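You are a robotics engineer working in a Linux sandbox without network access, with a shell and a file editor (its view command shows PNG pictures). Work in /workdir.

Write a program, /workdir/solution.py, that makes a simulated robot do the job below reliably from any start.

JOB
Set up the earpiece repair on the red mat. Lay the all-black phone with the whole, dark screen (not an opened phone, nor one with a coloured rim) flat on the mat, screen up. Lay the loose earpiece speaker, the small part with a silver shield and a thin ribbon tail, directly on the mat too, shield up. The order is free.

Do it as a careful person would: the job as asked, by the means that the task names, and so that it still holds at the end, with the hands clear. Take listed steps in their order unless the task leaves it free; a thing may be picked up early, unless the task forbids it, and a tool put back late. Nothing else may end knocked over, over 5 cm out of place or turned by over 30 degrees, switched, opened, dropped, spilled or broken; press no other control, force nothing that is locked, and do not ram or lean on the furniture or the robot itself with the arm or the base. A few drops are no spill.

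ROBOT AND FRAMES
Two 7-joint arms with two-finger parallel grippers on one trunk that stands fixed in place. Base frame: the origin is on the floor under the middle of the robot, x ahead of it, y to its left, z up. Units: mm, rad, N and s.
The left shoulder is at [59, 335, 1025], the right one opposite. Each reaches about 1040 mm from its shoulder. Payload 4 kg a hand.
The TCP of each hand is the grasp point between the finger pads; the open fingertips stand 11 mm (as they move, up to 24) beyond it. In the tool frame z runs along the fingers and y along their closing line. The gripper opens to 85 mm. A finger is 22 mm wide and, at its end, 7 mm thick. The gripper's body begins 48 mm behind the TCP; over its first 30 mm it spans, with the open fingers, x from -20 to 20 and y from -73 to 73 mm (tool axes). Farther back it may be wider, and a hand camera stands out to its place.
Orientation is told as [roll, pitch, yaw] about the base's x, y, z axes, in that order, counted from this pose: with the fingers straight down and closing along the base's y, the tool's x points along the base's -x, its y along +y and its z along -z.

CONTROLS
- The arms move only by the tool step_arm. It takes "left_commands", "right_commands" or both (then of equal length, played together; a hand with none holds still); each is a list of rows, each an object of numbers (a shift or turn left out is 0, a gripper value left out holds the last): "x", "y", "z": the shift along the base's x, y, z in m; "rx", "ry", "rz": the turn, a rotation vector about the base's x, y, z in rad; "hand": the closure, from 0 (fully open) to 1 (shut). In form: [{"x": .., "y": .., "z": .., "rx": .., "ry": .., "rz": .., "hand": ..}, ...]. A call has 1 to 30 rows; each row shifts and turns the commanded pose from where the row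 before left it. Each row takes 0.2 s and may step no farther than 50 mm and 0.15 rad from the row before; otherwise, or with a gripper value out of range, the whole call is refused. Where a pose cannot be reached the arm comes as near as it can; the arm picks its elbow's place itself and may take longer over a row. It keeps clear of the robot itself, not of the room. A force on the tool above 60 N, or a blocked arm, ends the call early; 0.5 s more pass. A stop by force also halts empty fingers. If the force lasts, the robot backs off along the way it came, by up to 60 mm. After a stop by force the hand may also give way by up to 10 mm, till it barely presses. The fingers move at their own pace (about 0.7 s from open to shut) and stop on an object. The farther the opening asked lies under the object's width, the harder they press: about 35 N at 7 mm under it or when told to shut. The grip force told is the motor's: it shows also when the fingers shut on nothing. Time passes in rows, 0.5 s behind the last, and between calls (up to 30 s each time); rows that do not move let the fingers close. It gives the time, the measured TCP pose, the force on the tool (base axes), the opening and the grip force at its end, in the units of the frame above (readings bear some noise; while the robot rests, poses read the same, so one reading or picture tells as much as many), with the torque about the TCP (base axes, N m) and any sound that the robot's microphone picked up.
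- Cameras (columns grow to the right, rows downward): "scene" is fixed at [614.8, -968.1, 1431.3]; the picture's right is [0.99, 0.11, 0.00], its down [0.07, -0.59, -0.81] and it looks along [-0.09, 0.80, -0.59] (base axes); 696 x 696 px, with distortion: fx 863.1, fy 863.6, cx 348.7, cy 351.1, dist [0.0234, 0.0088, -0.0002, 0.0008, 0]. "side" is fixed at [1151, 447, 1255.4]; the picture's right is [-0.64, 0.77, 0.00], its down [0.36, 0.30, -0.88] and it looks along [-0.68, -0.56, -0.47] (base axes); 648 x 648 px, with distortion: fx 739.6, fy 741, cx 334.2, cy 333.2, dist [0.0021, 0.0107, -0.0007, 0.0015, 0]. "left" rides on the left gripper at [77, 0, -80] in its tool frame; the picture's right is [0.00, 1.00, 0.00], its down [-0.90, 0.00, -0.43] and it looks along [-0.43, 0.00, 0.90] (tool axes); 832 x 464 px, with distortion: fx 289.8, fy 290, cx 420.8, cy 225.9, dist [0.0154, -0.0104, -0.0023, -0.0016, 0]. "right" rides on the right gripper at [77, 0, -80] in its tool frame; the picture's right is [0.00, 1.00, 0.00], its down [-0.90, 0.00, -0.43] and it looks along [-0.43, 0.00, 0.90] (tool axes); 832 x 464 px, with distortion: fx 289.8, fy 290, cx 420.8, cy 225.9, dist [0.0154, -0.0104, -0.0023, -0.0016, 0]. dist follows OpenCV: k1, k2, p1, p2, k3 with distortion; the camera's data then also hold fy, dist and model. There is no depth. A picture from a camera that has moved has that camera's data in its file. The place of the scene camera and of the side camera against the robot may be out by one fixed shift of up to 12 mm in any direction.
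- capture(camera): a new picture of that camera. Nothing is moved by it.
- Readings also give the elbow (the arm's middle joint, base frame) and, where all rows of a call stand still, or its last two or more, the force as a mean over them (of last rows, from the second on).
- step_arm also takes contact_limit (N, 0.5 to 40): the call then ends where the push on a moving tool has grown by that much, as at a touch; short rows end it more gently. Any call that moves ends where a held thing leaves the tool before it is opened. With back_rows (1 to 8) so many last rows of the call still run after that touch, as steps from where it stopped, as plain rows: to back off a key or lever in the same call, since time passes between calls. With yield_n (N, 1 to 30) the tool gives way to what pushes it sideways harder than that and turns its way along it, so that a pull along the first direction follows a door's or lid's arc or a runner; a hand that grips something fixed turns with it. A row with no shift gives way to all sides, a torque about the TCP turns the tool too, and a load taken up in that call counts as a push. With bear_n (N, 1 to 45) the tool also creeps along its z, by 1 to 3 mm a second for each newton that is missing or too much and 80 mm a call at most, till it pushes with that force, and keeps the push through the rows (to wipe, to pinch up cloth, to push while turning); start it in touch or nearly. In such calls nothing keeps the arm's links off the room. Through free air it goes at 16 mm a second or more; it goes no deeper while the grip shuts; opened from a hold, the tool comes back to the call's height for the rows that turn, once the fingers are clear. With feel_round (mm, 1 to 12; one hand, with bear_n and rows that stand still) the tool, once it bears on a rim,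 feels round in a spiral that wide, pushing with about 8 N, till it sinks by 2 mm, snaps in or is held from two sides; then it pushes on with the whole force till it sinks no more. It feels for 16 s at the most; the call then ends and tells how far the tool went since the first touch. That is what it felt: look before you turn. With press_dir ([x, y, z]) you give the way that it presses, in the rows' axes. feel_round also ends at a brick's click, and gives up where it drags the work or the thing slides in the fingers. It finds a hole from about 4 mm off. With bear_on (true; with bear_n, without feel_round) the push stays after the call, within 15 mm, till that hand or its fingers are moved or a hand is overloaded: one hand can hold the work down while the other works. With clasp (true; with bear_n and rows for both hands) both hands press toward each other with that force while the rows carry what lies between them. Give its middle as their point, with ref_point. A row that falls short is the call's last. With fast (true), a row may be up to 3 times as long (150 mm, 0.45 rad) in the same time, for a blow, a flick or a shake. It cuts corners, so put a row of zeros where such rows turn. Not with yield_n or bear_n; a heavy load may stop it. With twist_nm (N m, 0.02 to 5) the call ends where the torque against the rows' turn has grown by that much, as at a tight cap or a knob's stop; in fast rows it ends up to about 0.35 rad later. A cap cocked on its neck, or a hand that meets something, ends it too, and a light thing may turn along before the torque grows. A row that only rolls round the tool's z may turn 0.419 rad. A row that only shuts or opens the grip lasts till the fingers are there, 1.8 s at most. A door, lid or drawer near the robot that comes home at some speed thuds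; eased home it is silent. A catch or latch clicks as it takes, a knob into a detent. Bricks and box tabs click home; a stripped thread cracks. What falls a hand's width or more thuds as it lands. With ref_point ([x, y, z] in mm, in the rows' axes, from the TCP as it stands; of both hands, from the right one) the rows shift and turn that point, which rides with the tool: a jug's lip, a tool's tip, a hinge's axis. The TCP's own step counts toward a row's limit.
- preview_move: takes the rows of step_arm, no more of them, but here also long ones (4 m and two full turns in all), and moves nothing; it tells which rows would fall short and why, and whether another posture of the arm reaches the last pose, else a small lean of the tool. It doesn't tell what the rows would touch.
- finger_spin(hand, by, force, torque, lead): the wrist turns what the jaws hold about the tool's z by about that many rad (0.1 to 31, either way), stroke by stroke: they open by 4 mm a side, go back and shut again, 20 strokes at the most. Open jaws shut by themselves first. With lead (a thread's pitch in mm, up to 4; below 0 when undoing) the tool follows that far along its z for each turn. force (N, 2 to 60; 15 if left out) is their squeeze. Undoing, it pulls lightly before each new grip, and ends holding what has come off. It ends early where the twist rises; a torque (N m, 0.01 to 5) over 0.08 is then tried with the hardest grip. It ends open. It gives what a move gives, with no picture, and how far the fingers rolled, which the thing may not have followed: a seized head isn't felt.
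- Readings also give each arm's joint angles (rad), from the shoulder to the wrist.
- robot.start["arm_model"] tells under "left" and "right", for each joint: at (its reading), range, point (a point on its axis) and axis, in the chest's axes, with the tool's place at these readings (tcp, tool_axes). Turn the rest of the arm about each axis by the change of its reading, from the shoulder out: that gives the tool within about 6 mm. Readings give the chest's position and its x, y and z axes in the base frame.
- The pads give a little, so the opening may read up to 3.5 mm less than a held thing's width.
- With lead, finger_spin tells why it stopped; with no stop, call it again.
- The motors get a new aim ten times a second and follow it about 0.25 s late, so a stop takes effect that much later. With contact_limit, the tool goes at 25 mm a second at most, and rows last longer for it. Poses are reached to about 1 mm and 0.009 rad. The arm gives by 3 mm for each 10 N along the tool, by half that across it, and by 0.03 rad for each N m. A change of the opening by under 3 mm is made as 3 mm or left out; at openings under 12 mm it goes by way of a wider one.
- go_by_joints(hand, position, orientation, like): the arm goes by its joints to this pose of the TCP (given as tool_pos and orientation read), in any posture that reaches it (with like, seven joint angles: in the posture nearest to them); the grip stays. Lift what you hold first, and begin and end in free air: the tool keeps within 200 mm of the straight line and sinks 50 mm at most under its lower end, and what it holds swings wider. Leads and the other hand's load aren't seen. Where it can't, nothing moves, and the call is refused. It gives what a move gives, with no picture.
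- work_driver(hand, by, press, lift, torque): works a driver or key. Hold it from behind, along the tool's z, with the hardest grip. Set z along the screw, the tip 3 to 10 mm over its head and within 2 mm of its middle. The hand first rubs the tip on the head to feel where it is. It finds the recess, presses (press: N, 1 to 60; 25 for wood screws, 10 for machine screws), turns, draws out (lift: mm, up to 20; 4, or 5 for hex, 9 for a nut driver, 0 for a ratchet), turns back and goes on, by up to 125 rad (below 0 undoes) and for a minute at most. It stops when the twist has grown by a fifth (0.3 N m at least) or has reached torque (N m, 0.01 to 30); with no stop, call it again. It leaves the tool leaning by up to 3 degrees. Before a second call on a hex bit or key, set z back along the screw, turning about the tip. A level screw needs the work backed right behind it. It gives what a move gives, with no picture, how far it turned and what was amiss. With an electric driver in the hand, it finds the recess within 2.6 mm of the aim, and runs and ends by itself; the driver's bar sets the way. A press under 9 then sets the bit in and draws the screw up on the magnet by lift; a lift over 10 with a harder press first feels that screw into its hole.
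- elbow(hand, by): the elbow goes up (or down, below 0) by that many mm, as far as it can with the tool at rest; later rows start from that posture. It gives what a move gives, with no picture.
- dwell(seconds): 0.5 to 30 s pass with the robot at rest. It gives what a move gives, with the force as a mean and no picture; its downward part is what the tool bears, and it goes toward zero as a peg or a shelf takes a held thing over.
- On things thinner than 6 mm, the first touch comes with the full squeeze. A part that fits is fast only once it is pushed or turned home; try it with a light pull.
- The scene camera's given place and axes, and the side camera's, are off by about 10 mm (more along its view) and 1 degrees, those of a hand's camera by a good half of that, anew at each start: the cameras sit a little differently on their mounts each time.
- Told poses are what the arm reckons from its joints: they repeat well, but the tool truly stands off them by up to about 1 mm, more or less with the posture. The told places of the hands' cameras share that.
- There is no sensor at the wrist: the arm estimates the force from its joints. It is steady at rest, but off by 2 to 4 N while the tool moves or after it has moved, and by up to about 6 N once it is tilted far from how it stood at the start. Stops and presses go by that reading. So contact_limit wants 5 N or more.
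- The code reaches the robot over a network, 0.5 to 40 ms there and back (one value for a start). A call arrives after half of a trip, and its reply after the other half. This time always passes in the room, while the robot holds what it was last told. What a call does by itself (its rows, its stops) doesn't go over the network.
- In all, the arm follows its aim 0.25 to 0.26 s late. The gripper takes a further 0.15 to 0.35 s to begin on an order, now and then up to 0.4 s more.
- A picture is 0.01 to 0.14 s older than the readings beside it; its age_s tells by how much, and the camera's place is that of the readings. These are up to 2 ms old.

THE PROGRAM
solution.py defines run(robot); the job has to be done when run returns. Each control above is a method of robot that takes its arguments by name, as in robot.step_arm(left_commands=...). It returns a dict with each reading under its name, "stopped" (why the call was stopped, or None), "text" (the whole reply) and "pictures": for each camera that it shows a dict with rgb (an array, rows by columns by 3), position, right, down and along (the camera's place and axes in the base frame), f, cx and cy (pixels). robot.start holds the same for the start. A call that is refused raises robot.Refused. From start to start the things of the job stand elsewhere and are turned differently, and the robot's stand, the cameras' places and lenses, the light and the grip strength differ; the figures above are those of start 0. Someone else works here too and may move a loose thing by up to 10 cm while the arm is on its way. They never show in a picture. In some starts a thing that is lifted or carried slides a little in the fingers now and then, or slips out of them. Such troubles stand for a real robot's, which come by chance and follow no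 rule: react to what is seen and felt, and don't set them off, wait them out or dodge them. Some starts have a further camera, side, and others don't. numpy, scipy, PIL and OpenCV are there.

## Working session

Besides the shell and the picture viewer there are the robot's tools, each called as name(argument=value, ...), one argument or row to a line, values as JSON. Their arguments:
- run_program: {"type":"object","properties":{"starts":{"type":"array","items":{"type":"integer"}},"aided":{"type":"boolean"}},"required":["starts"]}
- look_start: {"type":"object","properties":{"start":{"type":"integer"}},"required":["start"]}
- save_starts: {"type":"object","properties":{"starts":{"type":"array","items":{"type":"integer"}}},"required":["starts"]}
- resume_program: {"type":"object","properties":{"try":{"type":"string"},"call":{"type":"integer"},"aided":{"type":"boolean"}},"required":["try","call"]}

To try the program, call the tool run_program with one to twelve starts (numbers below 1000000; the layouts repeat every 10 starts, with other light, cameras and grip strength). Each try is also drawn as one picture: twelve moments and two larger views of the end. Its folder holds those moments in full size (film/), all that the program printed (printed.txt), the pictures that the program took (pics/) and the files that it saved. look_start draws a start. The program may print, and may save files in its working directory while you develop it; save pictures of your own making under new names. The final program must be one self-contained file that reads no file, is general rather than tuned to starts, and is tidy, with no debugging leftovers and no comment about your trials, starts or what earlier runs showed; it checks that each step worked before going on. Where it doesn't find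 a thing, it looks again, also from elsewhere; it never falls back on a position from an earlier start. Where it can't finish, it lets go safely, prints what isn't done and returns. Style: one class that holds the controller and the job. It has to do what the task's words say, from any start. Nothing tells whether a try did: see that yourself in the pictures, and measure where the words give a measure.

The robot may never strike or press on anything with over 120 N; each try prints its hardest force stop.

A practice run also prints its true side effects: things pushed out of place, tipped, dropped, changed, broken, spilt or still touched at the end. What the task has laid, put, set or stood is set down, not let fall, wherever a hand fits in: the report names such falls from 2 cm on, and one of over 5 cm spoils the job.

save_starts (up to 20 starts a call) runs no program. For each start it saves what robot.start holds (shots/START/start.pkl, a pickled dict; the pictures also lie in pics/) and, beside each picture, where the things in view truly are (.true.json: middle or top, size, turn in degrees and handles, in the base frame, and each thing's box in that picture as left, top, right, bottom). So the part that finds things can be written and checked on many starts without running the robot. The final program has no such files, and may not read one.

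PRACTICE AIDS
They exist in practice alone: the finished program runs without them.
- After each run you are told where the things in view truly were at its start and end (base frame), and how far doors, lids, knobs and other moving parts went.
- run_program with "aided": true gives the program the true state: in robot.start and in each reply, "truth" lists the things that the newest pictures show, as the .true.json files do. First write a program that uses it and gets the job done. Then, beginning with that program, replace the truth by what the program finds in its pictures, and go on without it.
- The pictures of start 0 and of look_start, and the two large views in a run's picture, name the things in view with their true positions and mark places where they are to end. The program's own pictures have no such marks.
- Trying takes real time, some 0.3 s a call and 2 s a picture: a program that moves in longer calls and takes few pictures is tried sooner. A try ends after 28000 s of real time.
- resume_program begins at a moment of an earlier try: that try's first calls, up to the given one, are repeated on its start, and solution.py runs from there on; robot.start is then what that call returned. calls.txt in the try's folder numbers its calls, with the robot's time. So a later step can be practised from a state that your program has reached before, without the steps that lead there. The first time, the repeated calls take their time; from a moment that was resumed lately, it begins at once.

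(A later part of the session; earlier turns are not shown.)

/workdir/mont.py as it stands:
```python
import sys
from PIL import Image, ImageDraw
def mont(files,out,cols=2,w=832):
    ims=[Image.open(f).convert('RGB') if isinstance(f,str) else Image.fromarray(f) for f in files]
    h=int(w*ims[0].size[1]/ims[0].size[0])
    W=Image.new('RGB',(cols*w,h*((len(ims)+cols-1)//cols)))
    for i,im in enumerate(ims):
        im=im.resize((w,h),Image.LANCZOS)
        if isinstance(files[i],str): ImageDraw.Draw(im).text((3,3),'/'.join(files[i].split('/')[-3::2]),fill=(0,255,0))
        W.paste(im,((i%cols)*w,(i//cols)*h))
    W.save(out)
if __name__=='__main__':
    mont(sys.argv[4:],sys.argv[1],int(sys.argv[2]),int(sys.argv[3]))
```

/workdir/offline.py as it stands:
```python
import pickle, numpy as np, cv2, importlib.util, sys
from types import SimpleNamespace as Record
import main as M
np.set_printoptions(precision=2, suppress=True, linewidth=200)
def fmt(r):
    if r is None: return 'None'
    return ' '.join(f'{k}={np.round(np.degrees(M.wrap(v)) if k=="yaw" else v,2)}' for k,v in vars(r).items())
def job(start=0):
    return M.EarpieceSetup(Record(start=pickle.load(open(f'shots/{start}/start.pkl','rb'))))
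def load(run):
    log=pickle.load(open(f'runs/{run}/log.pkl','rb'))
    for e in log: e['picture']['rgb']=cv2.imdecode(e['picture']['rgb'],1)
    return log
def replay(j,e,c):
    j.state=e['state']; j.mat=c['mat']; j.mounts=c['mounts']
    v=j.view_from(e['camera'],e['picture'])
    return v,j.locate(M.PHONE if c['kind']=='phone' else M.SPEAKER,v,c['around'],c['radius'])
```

run_program(
  starts=[0,1,2,4,5,8],
)

```text
start 0: the program ran to its end; ended at 146 s after 87 calls; force stops 0; side effects: none; picture: runs/004_start0/film.png
truly, at the start (base frame, mm): black phone middle [740.0, -210.0, 753.0], turned 0.0 degrees; red silicone mat middle [749.0, 15.0, 751.0], turned -92.0 degrees; shielded earpiece speaker middle [677.0, 195.0, 752.0], turned -160.0 degrees; left foam tray middle [898.0, 201.0, 755.0], turned -89.0 degrees; pink film strip middle [923.0, 125.0, 753.0], turned -88.0 degrees; camera module middle [938.0, 202.0, 758.0], turned -80.0 degrees; purple film scrap middle [940.0, 176.0, 755.0], turned -86.0 degrees; cotton swab middle [905.0, 38.0, 757.0], turned -101.0 degrees; opened phone middle [923.0, 347.0, 770.0], turned -105.0 degrees; denim rag middle [715.0, 538.0, 762.0], its own corners [[626.0, 636.0, 740.0], [655.0, 422.0, 752.0], [801.0, 440.0, 767.0], [770.0, 655.0, 767.0]], 100% lying open; pink film strip middle [938.0, 118.0, 754.0], turned -88.0 degrees; cotton swab middle [935.0, 63.0, 760.0], turned 19.0 degrees; black flex cable middle [965.0, 197.0, 756.0], turned -90.0 degrees; pink film strip middle [953.0, 118.0, 754.0], turned -88.0 degrees; black work pad middle [832.0, 502.0, 758.0], turned -90.0 degrees; small bracket middle [892.0, -57.0, 757.0], turned -80.0 degrees
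truly, at the end (base frame, mm): black phone middle [726.0, 3.0, 755.0], turned -2.0 degrees; red silicone mat middle [749.0, 15.0, 751.0], turned -92.0 degrees; shielded earpiece speaker middle [761.0, 241.0, 752.0], turned -166.0 degrees; small glue cap middle [725.0, -371.0, 751.0], turned -90.0 degrees; denim rag middle [715.0, 538.0, 762.0], its own corners [[626.0, 636.0, 740.0], [655.0, 422.0, 752.0], [801.0, 440.0, 767.0], [770.0, 655.0, 767.0]], 100% lying open; squeezed glue tube middle [798.0, -406.0, 757.0], turned -90.0 degrees; black work pad middle [832.0, 502.0, 758.0], turned -90.0 degrees; brass wool ball middle [864.0, -361.0, 760.0], turned -90.0 degrees; right white box middle [892.0, -368.0, 778.0], turned -93.0 degrees; pink pick middle [892.0, -380.0, 761.0], turned -28.0 degrees
truly, parts that move: black phone side button slides from 0 (shut) to 1 (open) mm: -0 at the start, -0 to -0 on the way, -0 at the end; grey pliers arm turns from 0 (shut) to 6 (open) degrees: -0 at the start, -0 to -0 on the way, -0 at the end; red capped screwdriver swivel turns from 0 (shut) to 360 (open) degrees: 0 at the start, 0 to 0 on the way, 0 at the end
5.4] [89.55 20.17 -0.11] tipz 767.0 w 72.1 g 34.7 F [-0.7, -0.1, -2.1] q4 0.77 q7 1.46  
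  [91.0] hold right [725.   -0.3 785.3] [87.64 19.71 -0.16] tipz 766.9 w 72.1 g 34.9 F [-0.5, -1.2, -1.6] q4 0.62 q7 1.15  
  [94.7] touch right [725.3   0.2 769.6] [87.81 20.11  0.  ] tipz 751.3 w 72.1 g 34.0 F [0.5, -0.8, 0.9] q4 0.62 q7 1.17 stopped in row 16 (right hand): the force on the tool changed by as much as was asked; the 
  [96.2] jaws right [725.3   0.1 769.6] [87.81 20.11  0.  ] tipz 755.5 w 85.0 g 0.1 F [0.3, -1.0, 0.7] q4 0.62 q7 1.17  
  [103.0] locate phone v18 r=420: xy=[726.23   2.71] yaw=88.27 z=748.4 score=1.0 size=[145.69  71.39] ends=[15 15] sides=[33 33] dark=0.82 plain=0.98 tinted=0.0 cpu 0.5
  [103.0] locate speaker v18 r=420: xy=[677.67 191.67] yaw=-159.32 z=748.4 pattern=0.94 shape=0.89 score=0.91 cpu 1.7
  [111.8] locate speaker v19 r=130: xy=[676.16 195.85] yaw=-160.15 z=748.4 pattern=0.96 shape=0.93 score=0.94 cpu 1.0
  [114.9] locate speaker v20 r=130: None cpu 0.9
Trying again: the speaker is not where it was
  [120.8] locate phone v21 r=420: xy=[726.78   4.78] yaw=88.46 z=748.4 score=0.96 size=[147.43  72.66] ends=[11 15] sides=[33 33] dark=0.77 plain=0.98 tinted=0.0 cpu 0.4
  [120.8] locate speaker v21 r=420: xy=[762.53 243.49] yaw=-165.77 z=748.4 pattern=0.92 shape=0.86 score=0.88 cpu 1.5
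  [126.0] locate speaker v22 r=130: xy=[760.8  242.43] yaw=-166.57 z=748.4 pattern=0.96 shape=0.93 score=0.94 cpu 0.9
  [128.9] locate speaker v23 r=130: xy=[760.77 242.05] yaw=-166.63 z=748.4 pattern=0.94 shape=0.93 score=0.93 cpu 0.6
  plan left [763.44 246.69 773.91] [13.37  4.    0.  ] (array([735.96, 112.83, 775.91]), array([-2.27,  4.  ,  0.  ]))
  [136.2] touch left [763.5 246.8 774.7] [13.62  4.01  0.11] tipz 750.1 w 25.9 g 0.1 F [1.1, 1.0, 1.5] q4 0.71 q7 -0.34 stopped in row 20 (left hand): the force on the tool changed by as much as was asked; the  
  [137.9] locate speaker v24 r=15: xy=[760.81 242.24] yaw=-166.64 z=748.4 pattern=0.83 shape=0.88 score=0.87 cpu 0.3
  [140.4] jaws left [764.1 246.2 777.7] [13.1   4.07  0.  ] tipz 753.0 w 0.0 g 24.7 F [1.0, 1.9, 3.5] q4 0.71 q7 -0.33  
  [140.4] hold left [764.1 246.2 777.7] [13.1   4.07  0.  ] tipz 753.0 w 0.0 g 24.7 F [1.0, 1.9, 3.5] q4 0.71 q7 -0.33  
Trying again: the jaws, 0 mm apart, do not hold the speaker
Cannot go on: stopped in row 3 (left hand): the held thing left the tool; the commanded pose is now the measured one
Not done: the speaker was not seen lying on the mat, face up.

start 1: the program ran to its end; ended at 216 s after 121 calls; force stops 0; side effects: none; picture: runs/004_start1/film.png
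truly, at the start (base frame, mm): black phone middle [690.0, -210.0, 753.0], turned 0.0 degrees; red silicone mat middle [699.0, 15.0, 751.0], turned -92.0 degrees; shielded earpiece speaker middle [682.0, 226.0, 752.0], turned 140.0 degrees; small glue cap middle [675.0, -371.0, 751.0], turned -90.0 degrees; black phone display middle [690.0, -210.0, 757.0], turned 0.0 degrees; black phone side button middle [726.0, -182.0, 753.0], slid to -0.0 (shut 0.0, open 1.0); squeezed glue tube middle [748.0, -406.0, 757.0], turned -90.0 degrees; left foam tray middle [848.0, 201.0, 755.0], turned -89.0 degrees; denim rag middle [665.0, 538.0, 762.0], its own corners [[576.0, 636.0, 740.0], [605.0, 422.0, 752.0], [751.0, 440.0, 767.0], [720.0, 655.0, 767.0]], 100% lying open; right white box middle [842.0, -368.0, 778.0], turned -93.0 degrees; opened phone middle [873.0, 347.0, 770.0], turned -105.0 degrees; removed phone display middle [874.0, -331.0, 807.0], turned -128.0 degrees; camera module middle [888.0, 202.0, 758.0], turned -80.0 degrees; black work pad middle [782.0, 502.0, 758.0], turned -90.0 degrees; purple film scrap middle [890.0, 176.0, 755.0], turned -86.0 degrees; pink film strip middle [873.0, 125.0, 753.0], turned -88.0 degrees
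truly, at the end (base frame, mm): black phone middle [675.0, 1.0, 755.0], turned -2.0 degrees; red silicone mat middle [699.0, 15.0, 751.0], turned -92.0 degrees; shielded earpiece speaker middle [656.0, 104.0, 754.0], turned 178.0 degrees; small glue cap middle [675.0, -371.0, 751.0], turned -90.0 degrees; denim rag middle [665.0, 538.0, 762.0], its own corners [[576.0, 636.0, 740.0], [605.0, 422.0, 752.0], [751.0, 440.0, 767.0], [720.0, 655.0, 767.0]], 100% lying open; squeezed glue tube middle [748.0, -406.0, 757.0], turned -90.0 degrees; black work pad middle [782.0, 502.0, 758.0], turned -90.0 degrees; teal opening lever middle [819.0, -406.0, 756.0], turned -3.0 degrees; teal card holder middle [824.0, -386.0, 757.0], turned -93.0 degrees; right white box middle [842.0, -368.0, 778.0], turned -93.0 degrees; pink pick middle [842.0, -380.0, 761.0], turned -28.0 degrees; removed phone display middle [874.0, -331.0, 807.0], turned -128.0 degrees; purple pick case middle [862.0, -392.0, 758.0], turned -93.0 degrees; opened phone middle [873.0, 347.0, 770.0], turned -105.0 degrees; blue test board middle [873.0, -506.0, 757.0], turned -44.0 degrees
truly, parts that move: black phone side button slides from 0 (shut) to 1 (open) mm: -0 at the start, -0 to -0 on the way, -0 at the end; grey pliers arm turns from 0 (shut) to 6 (open) degrees: -0 at the start, -0 to -0 on the way, -0 at the end; red capped screwdriver swivel turns from 0 (shut) to 360 (open) degrees: 0 at the start, 0 to 0 on the way, 0 at the end
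 3 (left hand): the held thing left the tool; the commanded pose is now the  
  [168.7] hold left [683.4 225.6 777.4] [-61.91  -0.11   0.4 ] tipz 753.2 w 4.8 g 0.0 F [-0.3, -0.6, 1.0] q4 1.07 q7 0.81 stopped in row 3 (left hand): the held thing left the tool; the commanded pose is now the  
Trying again: the jaws, 5 mm apart, do not hold the speaker
  [175.5] locate phone v26 r=420: xy=[675.16   1.59] yaw=88.57 z=749.33 score=0.97 size=[146.28  71.97] ends=[12 15] sides=[33 33] dark=0.81 plain=0.99 tinted=0.0 cpu 0.5
  [175.5] locate speaker v26 r=420: xy=[679.51 228.2 ] yaw=118.14 z=749.33 pattern=0.9 shape=0.89 score=0.89 cpu 1.6
  [181.9] locate speaker v27 r=130: xy=[678.71 228.29] yaw=117.37 z=749.33 pattern=0.96 shape=0.92 score=0.93 cpu 0.9
  [184.9] locate speaker v28 r=130: xy=[678.71 228.13] yaw=117.26 z=749.33 pattern=0.94 shape=0.91 score=0.92 cpu 0.9
  plan left [684.23 225.92 774.13] [-62.74   0.     0.  ] (array([659.96, 108.62, 776.13]), array([-2.2,  0. ,  0. ]))
  [192.7] touch left [683.3 225.8 773.5] [-62.77  -0.23   0.11] tipz 749.6 w 26.3 g 0.2 F [-0.6, -0.8, 2.0] q4 1.06 q7 0.82 stopped in row 22 (left hand): the force on the tool changed by as much as was asked; the  
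  [194.5] locate speaker v29 r=15: xy=[678.93 227.71] yaw=117.22 z=749.33 pattern=0.91 shape=0.9 score=0.9 cpu 0.2
  [196.5] jaws left [684.4 226.2 775. ] [-62.77  -0.34   0.23] tipz 750.7 w 12.0 g 14.4 F [0.2, -1.2, 1.8] q4 1.06 q7 0.82  
  [196.5] hold left [684.4 226.2 775. ] [-62.77  -0.34   0.23] tipz 750.7 w 12.0 g 14.4 F [0.2, -1.2, 1.8] q4 1.06 q7 0.82  
  [197.9] hold left [684.3 226.1 792.1] [-62.77  -0.23   0.11] tipz 767.8 w 12.0 g 14.3 F [0.1, 0.0, -1.6] q4 1.05 q7 0.82  
  [200.6] hold left [660.3 108.7 792.9] [-2.1   0.11  0.  ] tipz 768.7 w 12.0 g 14.1 F [-0.7, -0.4, -0.8] q4 1.02 q7 -0.28  
  [204.3] touch left [660.6 108.5 778. ] [-2.1   0.11 -0.11] tipz 753.8 w 12.0 g 14.9 F [-1.3, -0.5, 1.6] q4 1.03 q7 -0.28 stopped in row 16 (left hand): the force on the tool changed by as much as was asked; the  
  [205.8] jaws left [660.5 108.5 778. ] [-2.1   0.11 -0.11] tipz 754.1 w 26.3 g 0.0 F [-1.3, -0.3, 0.7] q4 1.03 q7 -0.28  
  [211.2] locate phone v30 r=420: xy=[675.29   1.51] yaw=88.66 z=749.33 score=0.97 size=[146.4   72.08] ends=[12 15] sides=[33 33] dark=0.8 plain=0.99 tinted=0.0 cpu 0.4
  [211.2] locate speaker v30 r=420: xy=[656.18 104.8 ] yaw=178.55 z=749.33 pattern=0.94 shape=0.94 score=0.94 cpu 1.4
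Done: the phone and the speaker lie on the mat.

start 2: the program ran to its end; ended at 149 s after 82 calls; force stops 0; side effects: none; picture: runs/004_start2/film.png
truly, at the start (base frame, mm): black phone middle [790.0, -210.0, 753.0], turned 0.0 degrees; red silicone mat middle [799.0, 14.0, 751.0], turned -92.0 degrees; shielded earpiece speaker middle [721.0, 202.0, 752.0], turned -115.0 degrees; black phone display middle [790.0, -210.0, 757.0], turned 0.0 degrees; small glue cap middle [775.0, -371.0, 751.0], turned -90.0 degrees; black phone side button middle [826.0, -182.0, 753.0], slid to -0.0 (shut 0.0, open 1.0)
truly, at the end (base frame, mm): black phone middle [798.0, -47.0, 755.0], turned -92.0 degrees; red silicone mat middle [799.0, 14.0, 751.0], turned -92.0 degrees; shielded earpiece speaker middle [762.0, 89.0, 754.0], turned 179.0 degrees; small glue cap middle [775.0, -371.0, 751.0], turned -90.0 degrees; denim rag middle [765.0, 538.0, 762.0], its own corners [[676.0, 636.0, 740.0], [705.0, 422.0, 752.0], [851.0, 440.0, 767.0], [820.0, 655.0, 767.0]], 100% lying open; squeezed glue tube middle [848.0, -406.0, 757.0], turned -90.0 degrees; black work pad middle [882.0, 502.0, 758.0], turned -91.0 degrees
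truly, parts that move: black phone side button slides from 0 (shut) to 1 (open) mm: -0 at the start, -0 to -0 on the way, -0 at the end; grey pliers arm turns from 0 (shut) to 6 (open) degrees: -0 at the start, -0 to -0 on the way, -0 at the end; red capped screwdriver swivel turns from 0 (shut) to 360 (open) degrees: 0 at the start, 0 to 0 on the way, 0 at the end
1.0] q4 0.63 q7 -0.46  
  [97.4] touch right [796.9 -46.9 771.9] [-1.92 20.35 -1.99] tipz 752.1 w 72.0 g 37.1 F [2.3, 0.5, 2.3] q4 0.66 q7 -0.47 stopped in row 17 (right hand): the force on the tool changed by as much as was asked; the 
  [99.6] jaws right [796.6 -45.8 770.9] [-1.92 20.35 -1.99] tipz 755.0 w 85.2 g 0.1 F [2.1, 0.1, 2.4] q4 0.66 q7 -0.47  
  [104.7] locate phone v18 r=420: xy=[797.39 -47.27] yaw=-1.53 z=749.57 score=0.9 size=[145.88  71.66] ends=[15 15] sides=[26 30] dark=0.54 plain=0.96 tinted=0.0 cpu 0.4
  [104.7] locate speaker v18 r=420: xy=[721.   201.23] yaw=-114.88 z=749.57 pattern=0.93 shape=0.89 score=0.9 cpu 1.5
  [114.4] locate speaker v19 r=130: xy=[720.92 203.88] yaw=-115.68 z=749.57 pattern=0.93 shape=0.87 score=0.89 cpu 0.9
  [118.0] locate speaker v20 r=130: xy=[721.26 204.64] yaw=-115.8 z=749.57 pattern=0.89 shape=0.84 score=0.86 cpu 0.6
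  plan left [718.99 208.89 775.66] [64.2  8.   0. ] (array([766.67,  93.98, 777.66]), array([-2.03,  8.  ,  0.  ]))
  [125.8] touch left [719.4 208.6 775.1] [64.3   7.79 -0.11] tipz 750.0 w 25.9 g 0.3 F [0.5, -3.6, -0.1] q4 0.91 q7 -1.28 stopped in row 22 (left hand): the force on the tool changed by as much as was asked; the  
  [127.7] locate speaker v21 r=15: xy=[721.75 205.54] yaw=-116.02 z=749.57 pattern=0.67 shape=0.84 score=0.79 cpu 0.2
  [129.4] jaws left [719. 209. 776.] [64.35  8.19  0.23] tipz 750.4 w 12.7 g 29.9 F [-0.2, -1.8, -0.2] q4 0.91 q7 -1.29  
  [129.4] hold left [719. 209. 776.] [64.35  8.19  0.23] tipz 750.4 w 12.7 g 29.9 F [-0.2, -1.8, -0.2] q4 0.91 q7 -1.29  
  [130.9] hold left [718.7 208.7 794.2] [64.35  8.19  0.23] tipz 768.6 w 12.7 g 29.2 F [1.4, -2.4, -2.0] q4 0.90 q7 -1.28  
  [133.8] hold left [767.   93.5 793.4] [-2.38  7.79  0.  ] tipz 768.0 w 12.7 g 29.2 F [-2.0, -1.7, -1.0] q4 0.54 q7 -0.30  
  [137.8] touch left [767.1  93.8 777.5] [-2.33  7.79  0.  ] tipz 752.1 w 12.7 g 29.9 F [-0.3, -3.0, 0.6] q4 0.56 q7 -0.30 stopped in row 18 (left hand): the force on the tool changed by as much as was asked; the  
  [139.4] jaws left [767.   93.9 777.4] [-2.34  7.79 -0.11] tipz 752.3 w 26.4 g 0.1 F [-0.4, -3.1, -1.1] q4 0.56 q7 -0.30  
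  [144.4] locate phone v22 r=420: xy=[796.84 -44.74] yaw=-1.64 z=749.57 score=0.84 size=[142.8   70.11] ends=[13 15] sides=[25 28] dark=0.54 plain=0.96 tinted=0.0 cpu 0.4
  [144.4] locate speaker v22 r=420: xy=[763.38  88.25] yaw=178.68 z=749.57 pattern=0.93 shape=0.93 score=0.93 cpu 1.3
Done: the phone and the speaker lie on the mat.

start 4: the program ran to its end; ended at 436 s after 275 calls; force stops 0; side effects: parts tray was pushed out of place; picture: runs/004_start4/film.png
truly, at the start (base frame, mm): black phone middle [740.0, -210.0, 753.0], turned 0.0 degrees; red silicone mat middle [749.0, 15.0, 751.0], turned -92.0 degrees; shielded earpiece speaker middle [715.0, 185.0, 752.0], turned 82.0 degrees
truly, at the end (base frame, mm): black phone middle [749.0, -46.0, 755.0], turned -92.0 degrees; red silicone mat middle [749.0, 15.0, 751.0], turned -92.0 degrees; shielded earpiece speaker middle [710.0, 201.0, 752.0], turned 81.0 degrees; small glue cap middle [725.0, -371.0, 751.0], turned -90.0 degrees; denim rag middle [715.0, 538.0, 762.0], its own corners [[626.0, 636.0, 740.0], [655.0, 422.0, 752.0], [801.0, 440.0, 767.0], [770.0, 655.0, 767.0]], 100% lying open; squeezed glue tube middle [798.0, -406.0, 757.0], turned -90.0 degrees; black work pad middle [832.0, 502.0, 758.0], turned -90.0 degrees; left foam tray middle [811.0, 202.0, 755.0], turned -91.0 degrees; teal opening lever middle [869.0, -406.0, 756.0], turned -3.0 degrees; teal card holder middle [874.0, -386.0, 757.0], turned -93.0 degrees; right white box middle [892.0, -368.0, 778.0], turned -93.0 degrees; pink pick middle [892.0, -380.0, 761.0], turned -28.0 degrees
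truly, parts that move: black phone side button slides from 0 (shut) to 1 (open) mm: -0 at the start, -0 to -0 on the way, -0 at the end; grey pliers arm turns from 0 (shut) to 6 (open) degrees: -0 at the start, -0 to -0 on the way, -0 at the end; red capped screwdriver swivel turns from 0 (shut) to 360 (open) degrees: 0 at the start, 0 to 0 on the way, 0 at the end
speaker v60 r=130: xy=[730.72 199.38] yaw=81.84 z=749.62 pattern=0.94 shape=0.83 score=0.86 cpu 0.5
  plan left [733.94 194.37 774.42] [-98.16   0.     0.  ] (array([708.03,  70.25, 776.42]), array([-92.37,   0.  ,   0.  ]))
  [392.2] touch left [735.  193.9 784.4] [-98.01  -0.     0.11] tipz 760.5 w 26.0 g 0.0 F [-0.7, 1.2, 0.7] q4 0.69 q7 1.34 stopped in row 14 (left hand): the force on the tool changed by as much as was asked; the  
  [393.9] locate speaker v61 r=15: xy=[730.25 199.13] yaw=81.64 z=749.62 pattern=0.95 shape=0.82 score=0.86 cpu 0.2
  [395.7] jaws left [732.8 194.3 784.8] [-98.47  -0.     0.11] tipz 760.7 w 3.9 g 0.1 F [-1.5, -2.2, -1.2] q4 0.70 q7 1.34  
  [395.7] hold left [732.8 194.3 784.8] [-98.47  -0.     0.11] tipz 760.7 w 3.9 g 0.1 F [-1.5, -2.2, -1.2] q4 0.70 q7 1.34  
Trying again: the jaws, 4 mm apart, do not hold the speaker
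  [403.2] locate phone v62 r=420: xy=[747.29 -45.99] yaw=-1.96 z=749.62 score=0.95 size=[146.56  71.76] ends=[15 15] sides=[31 30] dark=0.56 plain=0.96 tinted=0.0 cpu 0.4
  [403.2] locate speaker v62 r=420: xy=[720.17 200.46] yaw=81.64 z=749.62 pattern=0.95 shape=0.81 score=0.85 cpu 1.4
  [410.2] locate speaker v63 r=130: xy=[719.66 200.34] yaw=81.32 z=749.62 pattern=0.96 shape=0.82 score=0.86 cpu 0.6
  [413.0] locate speaker v64 r=130: xy=[719.78 200.17] yaw=81.52 z=749.62 pattern=0.95 shape=0.83 score=0.87 cpu 0.6
  plan left [722.98 195.14 774.42] [-98.48   0.     0.  ] (array([707.9 ,  70.58, 776.42]), array([-92.39,   0.  ,   0.  ]))
  [419.4] touch left [724.  194.9 784.4] [-98.81   0.     0.17] tipz 760.5 w 26.0 g 0.0 F [0.5, -2.2, 1.2] q4 0.78 q7 1.33 stopped in row 15 (left hand): the force on the tool changed by as much as was asked; the  
  [421.2] locate speaker v65 r=15: xy=[719.2  200.28] yaw=81.33 z=749.62 pattern=0.96 shape=0.83 score=0.87 cpu 0.2
  [423.1] jaws left [722.3 195.  784.9] [-98.3   -0.29  -0.17] tipz 760.8 w 3.9 g 0.1 F [0.7, -1.5, -0.4] q4 0.77 q7 1.32  
  [423.1] hold left [722.3 195.  784.9] [-98.3   -0.29  -0.17] tipz 760.8 w 3.9 g 0.1 F [0.7, -1.5, -0.4] q4 0.77 q7 1.32  
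Trying again: the jaws, 4 mm apart, do not hold the speaker
  [431.0] locate phone v66 r=420: xy=[747.31 -46.14] yaw=-1.9 z=749.62 score=0.99 size=[146.51  71.81] ends=[15 15] sides=[32 33] dark=0.56 plain=0.96 tinted=0.0 cpu 0.4
  [431.0] locate speaker v66 r=420: xy=[709.74 201.24] yaw=80.91 z=749.62 pattern=0.96 shape=0.8 score=0.85 cpu 1.6
Not done: the speaker was not seen lying on the mat, face up.

start 5: the program ran to its end; ended at 259 s after 159 calls; force stops 0; side effects: none; picture: runs/004_start5/film.png
truly, at the start (base frame, mm): black phone middle [690.0, -210.0, 753.0], turned 0.0 degrees; red silicone mat middle [699.0, 14.0, 751.0], turned -92.0 degrees; shielded earpiece speaker middle [660.0, 179.0, 752.0], turned 9.0 degrees; black phone display middle [690.0, -210.0, 757.0], turned 0.0 degrees; black phone side button middle [726.0, -182.0, 753.0], slid to -0.0 (shut 0.0, open 1.0); small glue cap middle [675.0, -371.0, 751.0], turned -90.0 degrees; left foam tray middle [848.0, 201.0, 755.0], turned -89.0 degrees; small bracket middle [822.0, -115.0, 757.0], turned -145.0 degrees; denim rag middle [665.0, 538.0, 762.0], its own corners [[576.0, 636.0, 740.0], [605.0, 422.0, 752.0], [751.0, 440.0, 767.0], [720.0, 655.0, 767.0]], 100% lying open; grey display backplate middle [837.0, -100.0, 756.0], turned -97.0 degrees; squeezed glue tube middle [748.0, -406.0, 757.0], turned -90.0 degrees; screw tray middle [838.0, -103.0, 755.0], turned -98.0 degrees; small bracket middle [835.0, -71.0, 757.0], turned -105.0 degrees; small bracket middle [846.0, -95.0, 757.0], turned -95.0 degrees; small bracket middle [844.0, -73.0, 757.0], turned -35.0 degrees; pink film strip middle [873.0, 125.0, 753.0], turned -88.0 degrees
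truly, at the end (base frame, mm): black phone middle [676.0, 1.0, 755.0], turned -2.0 degrees; red silicone mat middle [699.0, 14.0, 751.0], turned -92.0 degrees; shielded earpiece speaker middle [661.0, 176.0, 752.0], turned 7.0 degrees; small glue cap middle [675.0, -371.0, 751.0], turned -90.0 degrees; denim rag middle [665.0, 538.0, 762.0], its own corners [[576.0, 636.0, 740.0], [605.0, 422.0, 752.0], [751.0, 440.0, 767.0], [720.0, 655.0, 767.0]], 100% lying open; squeezed glue tube middle [748.0, -406.0, 757.0], turned -90.0 degrees; black work pad middle [782.0, 502.0, 758.0], turned -91.0 degrees; right white box middle [842.0, -369.0, 778.0], turned -93.0 degrees; opened phone middle [873.0, 347.0, 770.0], turned -105.0 degrees
truly, parts that move: black phone side button slides from 0 (shut) to 1 (open) mm: -0 at the start, -0 to -0 on the way, -0 at the end; grey pliers arm turns from 0 (shut) to 6 (open) degrees: -0 at the start, -0 to -0 on the way, -0 at the end; red capped screwdriver swivel turns from 0 (shut) to 360 (open) degrees: 0 at the start, 0 to 0 on the way, 0 at the end
ocate speaker v30 r=420: xy=[660.63 179.6 ] yaw=7.52 z=749.6 pattern=0.98 shape=0.91 score=0.93 cpu 1.6
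  [212.7] locate speaker v31 r=130: xy=[660.95 178.64] yaw=8.47 z=749.6 pattern=0.97 shape=0.95 score=0.96 cpu 0.6
  [215.3] locate speaker v32 r=130: xy=[660.97 178.61] yaw=8.36 z=749.6 pattern=0.92 shape=0.95 score=0.94 cpu 0.4
  plan left [656.27 173.97 775.11] [8.36 4.   0.  ] (array([741.57,  99.05, 777.11]), array([-2.2,  4. ,  0. ]))
  [222.7] touch left [656.  173.2 774.4] [8.11 3.9  0.  ] tipz 749.9 w 26.4 g 0.2 F [0.7, 1.4, 0.1] q4 1.25 q7 -0.35 stopped in row 22 (left hand): the force on the tool changed by as much as was asked; the  
  [224.4] locate speaker v33 r=15: xy=[661.21 178.48] yaw=8.07 z=749.6 pattern=0.64 shape=0.91 score=0.83 cpu 0.1
  [230.5] jaws left [657.5 173.8 778.1] [ 8.57  4.01 -0.06] tipz 753.3 w 2.0 g 1.3 F [0.0, 1.1, 3.6] q4 1.25 q7 -0.36  
  [230.5] hold left [657.5 173.8 778.1] [ 8.57  4.01 -0.06] tipz 753.3 w 2.0 g 1.3 F [0.0, 1.1, 3.6] q4 1.25 q7 -0.36  
Trying again: the jaws, 2 mm apart, do not hold the speaker
  [235.6] locate phone v34 r=420: xy=[676.58   0.67] yaw=87.89 z=749.6 score=0.96 size=[146.28  72.07] ends=[11 15] sides=[33 33] dark=0.8 plain=0.99 tinted=0.0 cpu 0.4
  [235.6] locate speaker v34 r=420: xy=[661.71 176.66] yaw=6.71 z=749.6 pattern=0.97 shape=0.9 score=0.92 cpu 1.4
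  [240.2] locate speaker v35 r=130: xy=[661.4  177.18] yaw=7.41 z=749.6 pattern=0.97 shape=0.95 score=0.96 cpu 0.6
  [242.7] locate speaker v36 r=130: xy=[661.55 176.79] yaw=7.4 z=749.6 pattern=0.92 shape=0.94 score=0.94 cpu 0.4
  plan left [656.77 172.23 775.11] [7.4 4.  0. ] (array([741.3 ,  97.47, 777.11]), array([-2.14,  4.  ,  0.  ]))
  [250.2] touch left [657.  171.7 774.5] [7.33 3.9  0.29] tipz 749.9 w 25.6 g 0.1 F [1.0, -0.4, 1.7] q4 1.24 q7 -0.35 stopped in row 22 (left hand): the force on the tool changed by as much as was asked; the  
  [251.9] locate speaker v37 r=15: xy=[661.6  176.82] yaw=7.08 z=749.6 pattern=0.64 shape=0.92 score=0.83 cpu 0.2
  [253.8] jaws left [657.  172.3 778.1] [ 7.39  4.01 -0.51] tipz 753.3 w 2.4 g 0.9 F [-0.5, 1.1, 3.0] q4 1.25 q7 -0.34  
  [253.8] hold left [657.  172.3 778.1] [ 7.39  4.01 -0.51] tipz 753.3 w 2.4 g 0.9 F [-0.5, 1.1, 3.0] q4 1.25 q7 -0.34  
Trying again: the jaws, 2 mm apart, do not hold the speaker
Cannot go on: stopped in row 3 (left hand): the held thing left the tool; the commanded pose is now the measured one
Not done: the speaker was not seen lying on the mat, face up.

start 8: the program ran to its end; ended at 355 s after 247 calls; force stops 0; side effects: none; picture: runs/004_start8/film.png
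truly, at the start (base frame, mm): black phone middle [690.0, -210.0, 753.0], turned 0.0 degrees; red silicone mat middle [699.0, 14.0, 751.0], turned -92.0 degrees; shielded earpiece speaker middle [625.0, 197.0, 752.0], turned -1.0 degrees; black phone display middle [690.0, -210.0, 757.0], turned 0.0 degrees; small glue cap middle [675.0, -371.0, 751.0], turned -90.0 degrees; black phone side button middle [726.0, -182.0, 753.0], slid to -0.0 (shut 0.0, open 1.0); squeezed glue tube middle [748.0, -406.0, 757.0], turned -90.0 degrees; denim rag middle [665.0, 538.0, 762.0], its own corners [[576.0, 636.0, 740.0], [605.0, 422.0, 752.0], [751.0, 440.0, 767.0], [720.0, 655.0, 767.0]], 100% lying open; left foam tray middle [848.0, 201.0, 755.0], turned -89.0 degrees; right white box middle [842.0, -369.0, 778.0], turned -93.0 degrees; removed phone display middle [874.0, -331.0, 807.0], turned -128.0 degrees; opened phone middle [873.0, 347.0, 770.0], turned -105.0 degrees; black work pad middle [782.0, 502.0, 758.0], turned -91.0 degrees; small bracket middle [822.0, -115.0, 757.0], turned -145.0 degrees; camera module middle [888.0, 202.0, 758.0], turned -80.0 degrees; purple pick case middle [862.0, -392.0, 758.0], turned -93.0 degrees
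truly, at the end (base frame, mm): black phone middle [676.0, -1.0, 755.0], turned -3.0 degrees; red silicone mat middle [699.0, 14.0, 751.0], turned -92.0 degrees; shielded earpiece speaker middle [625.0, 197.0, 752.0], turned -1.0 degrees; small glue cap middle [675.0, -371.0, 751.0], turned -90.0 degrees; denim rag middle [665.0, 538.0, 762.0], its own corners [[576.0, 636.0, 740.0], [605.0, 422.0, 752.0], [751.0, 440.0, 767.0], [720.0, 655.0, 767.0]], 100% lying open; squeezed glue tube middle [748.0, -406.0, 757.0], turned -90.0 degrees; black work pad middle [782.0, 502.0, 758.0], turned -91.0 degrees; teal opening lever middle [819.0, -406.0, 756.0], turned -3.0 degrees; teal card holder middle [824.0, -386.0, 757.0], turned -93.0 degrees; right white box middle [842.0, -369.0, 778.0], turned -93.0 degrees; pink pick middle [842.0, -380.0, 761.0], turned -28.0 degrees; removed phone display middle [874.0, -331.0, 807.0], turned -128.0 degrees; purple pick case middle [862.0, -392.0, 758.0], turned -93.0 degrees; opened phone middle [873.0, 347.0, 770.0], turned -105.0 degrees; blue test board middle [873.0, -506.0, 757.0], turned -45.0 degrees
truly, parts that move: black phone side button slides from 0 (shut) to 1 (open) mm: -0 at the start, -0 to -0 on the way, -0 at the end; grey pliers arm turns from 0 (shut) to 6 (open) degrees: -0 at the start, -0 to -0 on the way, -0 at the end; red capped screwdriver swivel turns from 0 (shut) to 360 (open) degrees: 0 at the start, 0 to 0 on the way, 0 at the end
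[1.2, 0.3, 2.2] q4 1.44 q7 -0.19 stopped in row 21 (left hand): the force on the tool changed by as much as was asked; the  
  [296.2] locate speaker v53 r=15: None cpu 0.2
Trying again: the speaker is not squarely between the fingers
  [302.7] locate phone v54 r=420: xy=[676.43  -0.76] yaw=87.27 z=749.2 score=0.94 size=[146.01  71.81] ends=[14 15] sides=[28 33] dark=0.75 plain=0.98 tinted=0.0 cpu 0.5
  [302.7] locate speaker v54 r=420: xy=[626.82 195.95] yaw=-2.98 z=749.2 pattern=0.97 shape=0.9 score=0.92 cpu 1.7
  [308.5] locate speaker v55 r=130: xy=[625.92 197.38] yaw=-1.76 z=749.2 pattern=0.98 shape=0.77 score=0.83 cpu 0.5
  [311.7] locate speaker v56 r=130: xy=[626.27 197.63] yaw=-1.83 z=749.2 pattern=0.96 shape=0.8 score=0.85 cpu 0.5
  plan left [620.82 193.9  774.7 ] [-1.83  4.    0.  ] (array([741.23,  97.72, 776.7 ]), array([-2.31,  4.  ,  0.  ]))
  [319.2] touch left [620.  194.5 774.6] [-1.78  3.9   0.4 ] tipz 750.0 w 26.0 g 0.1 F [-0.4, 0.3, 1.3] q4 1.43 q7 -0.20 stopped in row 21 (left hand): the force on the tool changed by as much as was asked; the  
  [320.9] locate speaker v57 r=15: None cpu 0.2
Trying again: the speaker is not squarely between the fingers
  [327.2] locate phone v58 r=420: xy=[676.43  -0.69] yaw=87.33 z=749.2 score=0.99 size=[145.99  71.82] ends=[15 15] sides=[32 33] dark=0.75 plain=0.98 tinted=0.0 cpu 0.5
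  [327.2] locate speaker v58 r=420: xy=[626.79 195.99] yaw=-2.96 z=749.2 pattern=0.98 shape=0.91 score=0.93 cpu 1.6
  [332.1] locate speaker v59 r=130: xy=[626.   197.37] yaw=-1.59 z=749.2 pattern=0.98 shape=0.77 score=0.83 cpu 0.5
  [334.6] locate speaker v60 r=130: xy=[626.38 197.57] yaw=-1.87 z=749.2 pattern=0.95 shape=0.8 score=0.84 cpu 0.5
  plan left [620.92 193.85 774.7 ] [-1.87  4.    0.  ] (array([741.27,  97.79, 776.7 ]), array([-2.31,  4.  ,  0.  ]))
  [342.0] touch left [621.  194.  774.5] [-2.21  4.01  0.  ] tipz 750.0 w 26.0 g 0.4 F [0.5, -0.3, 1.5] q4 1.43 q7 -0.19 stopped in row 21 (left hand): the force on the tool changed by as much as was asked; the  
  [343.7] locate speaker v61 r=15: None cpu 0.2
Trying again: the speaker is not squarely between the fingers
  [350.0] locate phone v62 r=420: xy=[676.24  -0.59] yaw=87.35 z=749.2 score=0.99 size=[145.85  71.66] ends=[15 15] sides=[32 33] dark=0.76 plain=0.98 tinted=0.0 cpu 0.5
  [350.0] locate speaker v62 r=420: xy=[626.64 195.99] yaw=-3.08 z=749.2 pattern=0.97 shape=0.89 score=0.92 cpu 1.7
Not done: the speaker was not seen lying on the mat, face up.
```

```bash
cd /workdir; for r in 1 5; do echo == $r; grep -E 'plan left|left \[|Trying' runs/004_start$r/printed.txt | grep -v 'hold left.*w [0-5]' | cut -c1-150; done; echo == 4; grep -E 'speaker|left \[|Trying' runs/004_start4/printed.txt | cut -c1-130 | head -18
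```

```text
== 1
  cal left [-0.76 -4.38 -2.17] [0.1  0.01 0.24] xy=[698.32  15.04] z=750.1 yaw=87.74 size=[246.12 191.89]
  plan left [687.68 225.7  774.13] [-40.08   0.     0.  ] (array([661.04, 108.3 , 776.13]), array([-1.85,  0.  ,  0.  ]))
  [124.4] touch left [687.3 226.  773.5] [-40.14  -0.29   0.  ] tipz 749.6 w 26.0 g 0.0 F [0.5, -1.1, 1.4] q4 1.04 q7 0.49 stopped in row 20 (left han
  [128.4] jaws left [688.2 225.3 775.1] [-40.08   0.17   0.11] tipz 750.8 w 12.0 g 14.8 F [-0.8, -0.6, 2.4] q4 1.05 q7 0.49  
Trying again: stopped in row 4 (left hand): the held thing left the tool; the commanded pose is now the measured one
  [133.5] touch left [687.9 225.8 777.4] [-40.08   0.17   0.  ] tipz 753.3 w 3.9 g 0.1 F [-0.1, -1.3, 1.5] q4 1.05 q7 0.49 stopped in row 15 (left han
  [135.2] jaws left [687.8 225.8 777.4] [-40.08   0.17   0.11] tipz 753.5 w 26.0 g 0.0 F [0.0, -1.1, 0.8] q4 1.05 q7 0.49  
  plan left [682.23 225.83 774.13] [-62.01   0.     0.  ] (array([660.13, 108.51, 776.13]), array([-2.19,  0.  ,  0.  ]))
  [160.3] touch left [682.2 226.1 773.4] [-61.91  -0.23   0.11] tipz 749.5 w 26.3 g 0.3 F [1.0, -1.5, 2.5] q4 1.07 q7 0.81 stopped in row 22 (left han
  [168.7] jaws left [683.4 225.6 777.4] [-61.91  -0.11   0.4 ] tipz 753.2 w 4.8 g 0.0 F [-0.3, -0.6, 1.0] q4 1.07 q7 0.81 stopped in row 3 (left hand)
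Trying again: the jaws, 5 mm apart, do not hold the speaker
  plan left [684.23 225.92 774.13] [-62.74   0.     0.  ] (array([659.96, 108.62, 776.13]), array([-2.2,  0. ,  0. ]))
  [192.7] touch left [683.3 225.8 773.5] [-62.77  -0.23   0.11] tipz 749.6 w 26.3 g 0.2 F [-0.6, -0.8, 2.0] q4 1.06 q7 0.82 stopped in row 22 (left ha
  [196.5] jaws left [684.4 226.2 775. ] [-62.77  -0.34   0.23] tipz 750.7 w 12.0 g 14.4 F [0.2, -1.2, 1.8] q4 1.06 q7 0.82  
  [204.3] touch left [660.6 108.5 778. ] [-2.1   0.11 -0.11] tipz 753.8 w 12.0 g 14.9 F [-1.3, -0.5, 1.6] q4 1.03 q7 -0.28 stopped in row 16 (left han
  [205.8] jaws left [660.5 108.5 778. ] [-2.1   0.11 -0.11] tipz 754.1 w 26.3 g 0.0 F [-1.3, -0.3, 0.7] q4 1.03 q7 -0.28  
== 5
  cal left [ 1.92 -3.21  1.57] [ 0.11 -0.38  0.22] xy=[698.99  13.65] z=749.17 yaw=87.77 size=[247.47 193.05]
Trying again: stopped in row 6 (right hand): the held thing left the tool; the commanded pose is now the measured one
Trying again: stopped in row 11 (right hand): the held thing left the tool; the commanded pose is now the measured one
Trying again: stopped in row 4 (right hand): the held thing left the tool; the commanded pose is now the measured one
  plan left [656.27 173.97 775.11] [8.36 4.   0.  ] (array([741.57,  99.05, 777.11]), array([-2.2,  4. ,  0. ]))
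  [222.7] touch left [656.  173.2 774.4] [8.11 3.9  0.  ] tipz 749.9 w 26.4 g 0.2 F [0.7, 1.4, 0.1] q4 1.25 q7 -0.35 stopped in row 22 (left hand): th
  [230.5] jaws left [657.5 173.8 778.1] [ 8.57  4.01 -0.06] tipz 753.3 w 2.0 g 1.3 F [0.0, 1.1, 3.6] q4 1.25 q7 -0.36  
Trying again: the jaws, 2 mm apart, do not hold the speaker
  plan left [656.77 172.23 775.11] [7.4 4.  0. ] (array([741.3 ,  97.47, 777.11]), array([-2.14,  4.  ,  0.  ]))
  [250.2] touch left [657.  171.7 774.5] [7.33 3.9  0.29] tipz 749.9 w 25.6 g 0.1 F [1.0, -0.4, 1.7] q4 1.24 q7 -0.35 stopped in row 22 (left hand): t
  [253.8] jaws left [657.  172.3 778.1] [ 7.39  4.01 -0.51] tipz 753.3 w 2.4 g 0.9 F [-0.5, 1.1, 3.0] q4 1.25 q7 -0.34  
Trying again: the jaws, 2 mm apart, do not hold the speaker
== 4
  cal left [-4.2   2.93  2.58] [0.04 0.31 0.14] xy=[747.29  14.45] z=750.34 yaw=87.59 size=[247.21 192.72]
  [65.9] locate speaker v14 r=420: xy=[715.64 185.97] yaw=81.27 z=749.62 pattern=0.93 shape=0.92 score=0.92 cpu 1.6
  [101.8] locate speaker v18 r=420: xy=[715.68 186.18] yaw=81.3 z=749.62 pattern=0.94 shape=0.91 score=0.92 cpu 1.6
  [111.9] locate speaker v19 r=130: xy=[714.37 185.53] yaw=81.05 z=749.62 pattern=0.94 shape=0.91 score=0.92 cpu 0.8
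  [114.7] locate speaker v20 r=130: xy=[775.8  192.01] yaw=104.77 z=749.62 pattern=0.85 shape=0.84 score=0.84 cpu 0.6
  [120.2] locate speaker v21 r=130: xy=[775.89 192.12] yaw=103.49 z=749.62 pattern=0.95 shape=0.92 score=0.93 cpu 0.6
  plan left [779.37 190.04 776.26] [-76.51   8.     2.5 ] (array([754.82,  91.58, 778.26]), array([-2.2,  8. ,  2.5]))
  [128.1] touch left [779.5 190.4 775.7] [-76.57   7.91   2.55] tipz 749.7 w 26.0 g 0.7 F [-0.1, 0.6, 1.3] q4 0.56 q7 1.13 stopped
  [129.8] locate speaker v22 r=15: xy=[775.56 191.89] yaw=103.37 z=749.62 pattern=0.93 shape=0.92 score=0.92 cpu 0.3
  [132.0] jaws left [779.5 190.6 777.1] [-76.42   7.92   2.78] tipz 751.1 w 9.5 g 22.5 F [-1.7, 0.4, 2.9] q4 0.57 q7 1.13  
  [132.0] hold left [779.5 190.6 777.1] [-76.42   7.92   2.78] tipz 751.1 w 9.5 g 22.5 F [-1.7, 0.4, 2.9] q4 0.57 q7 1.13  
Trying again: stopped in row 2 (left hand): the held thing left the tool; the commanded pose is now the measured one
  [135.3] touch left [779.5 190.4 777.3] [-76.45   7.8    3.07] tipz 751.5 w 3.9 g 0.0 F [-0.2, -2.3, 0.4] q4 0.58 q7 1.13 stopped
  [136.6] jaws left [778.8 190.  777.3] [-76.37   8.14   2.67] tipz 751.3 w 26.0 g 0.1 F [-2.3, 0.2, -0.8] q4 0.58 q7 1.13  
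  [143.5] locate speaker v23 r=420: None cpu 1.5
  [148.6] locate speaker v24 r=280: xy=[785.89 193.52] yaw=99.38 z=749.62 pattern=0.95 shape=0.91 score=0.93 cpu 1.2
  [154.3] locate speaker v25 r=130: xy=[787.09 194.5 ] yaw=99.13 z=749.62 pattern=0.93 shape=0.87 score=0.89 cpu 0.8
  [157.2] locate speaker v26 r=130: xy=[786.99 194.09] yaw=99.5 z=749.62 pattern=0.93 shape=0.91 score=0.92 cpu 0.5
```

```bash
cd /workdir; cat > crops.py <<'EOF'
from offline import *
from mont import mont
ims=[]
for a in sys.argv[1:]:
    run,n=a.split(':'); e=load(run)[int(n)]
    ims.append(e['picture']['rgb'][100:420,256:576])
mont(ims,'/tmp/a.png',3,520)
EOF
python3 crops.py 004_start4:20 004_start4:21 004_start4:22 004_start8:57 004_start0:24 004_start5:33
```

```text
(no output)
```

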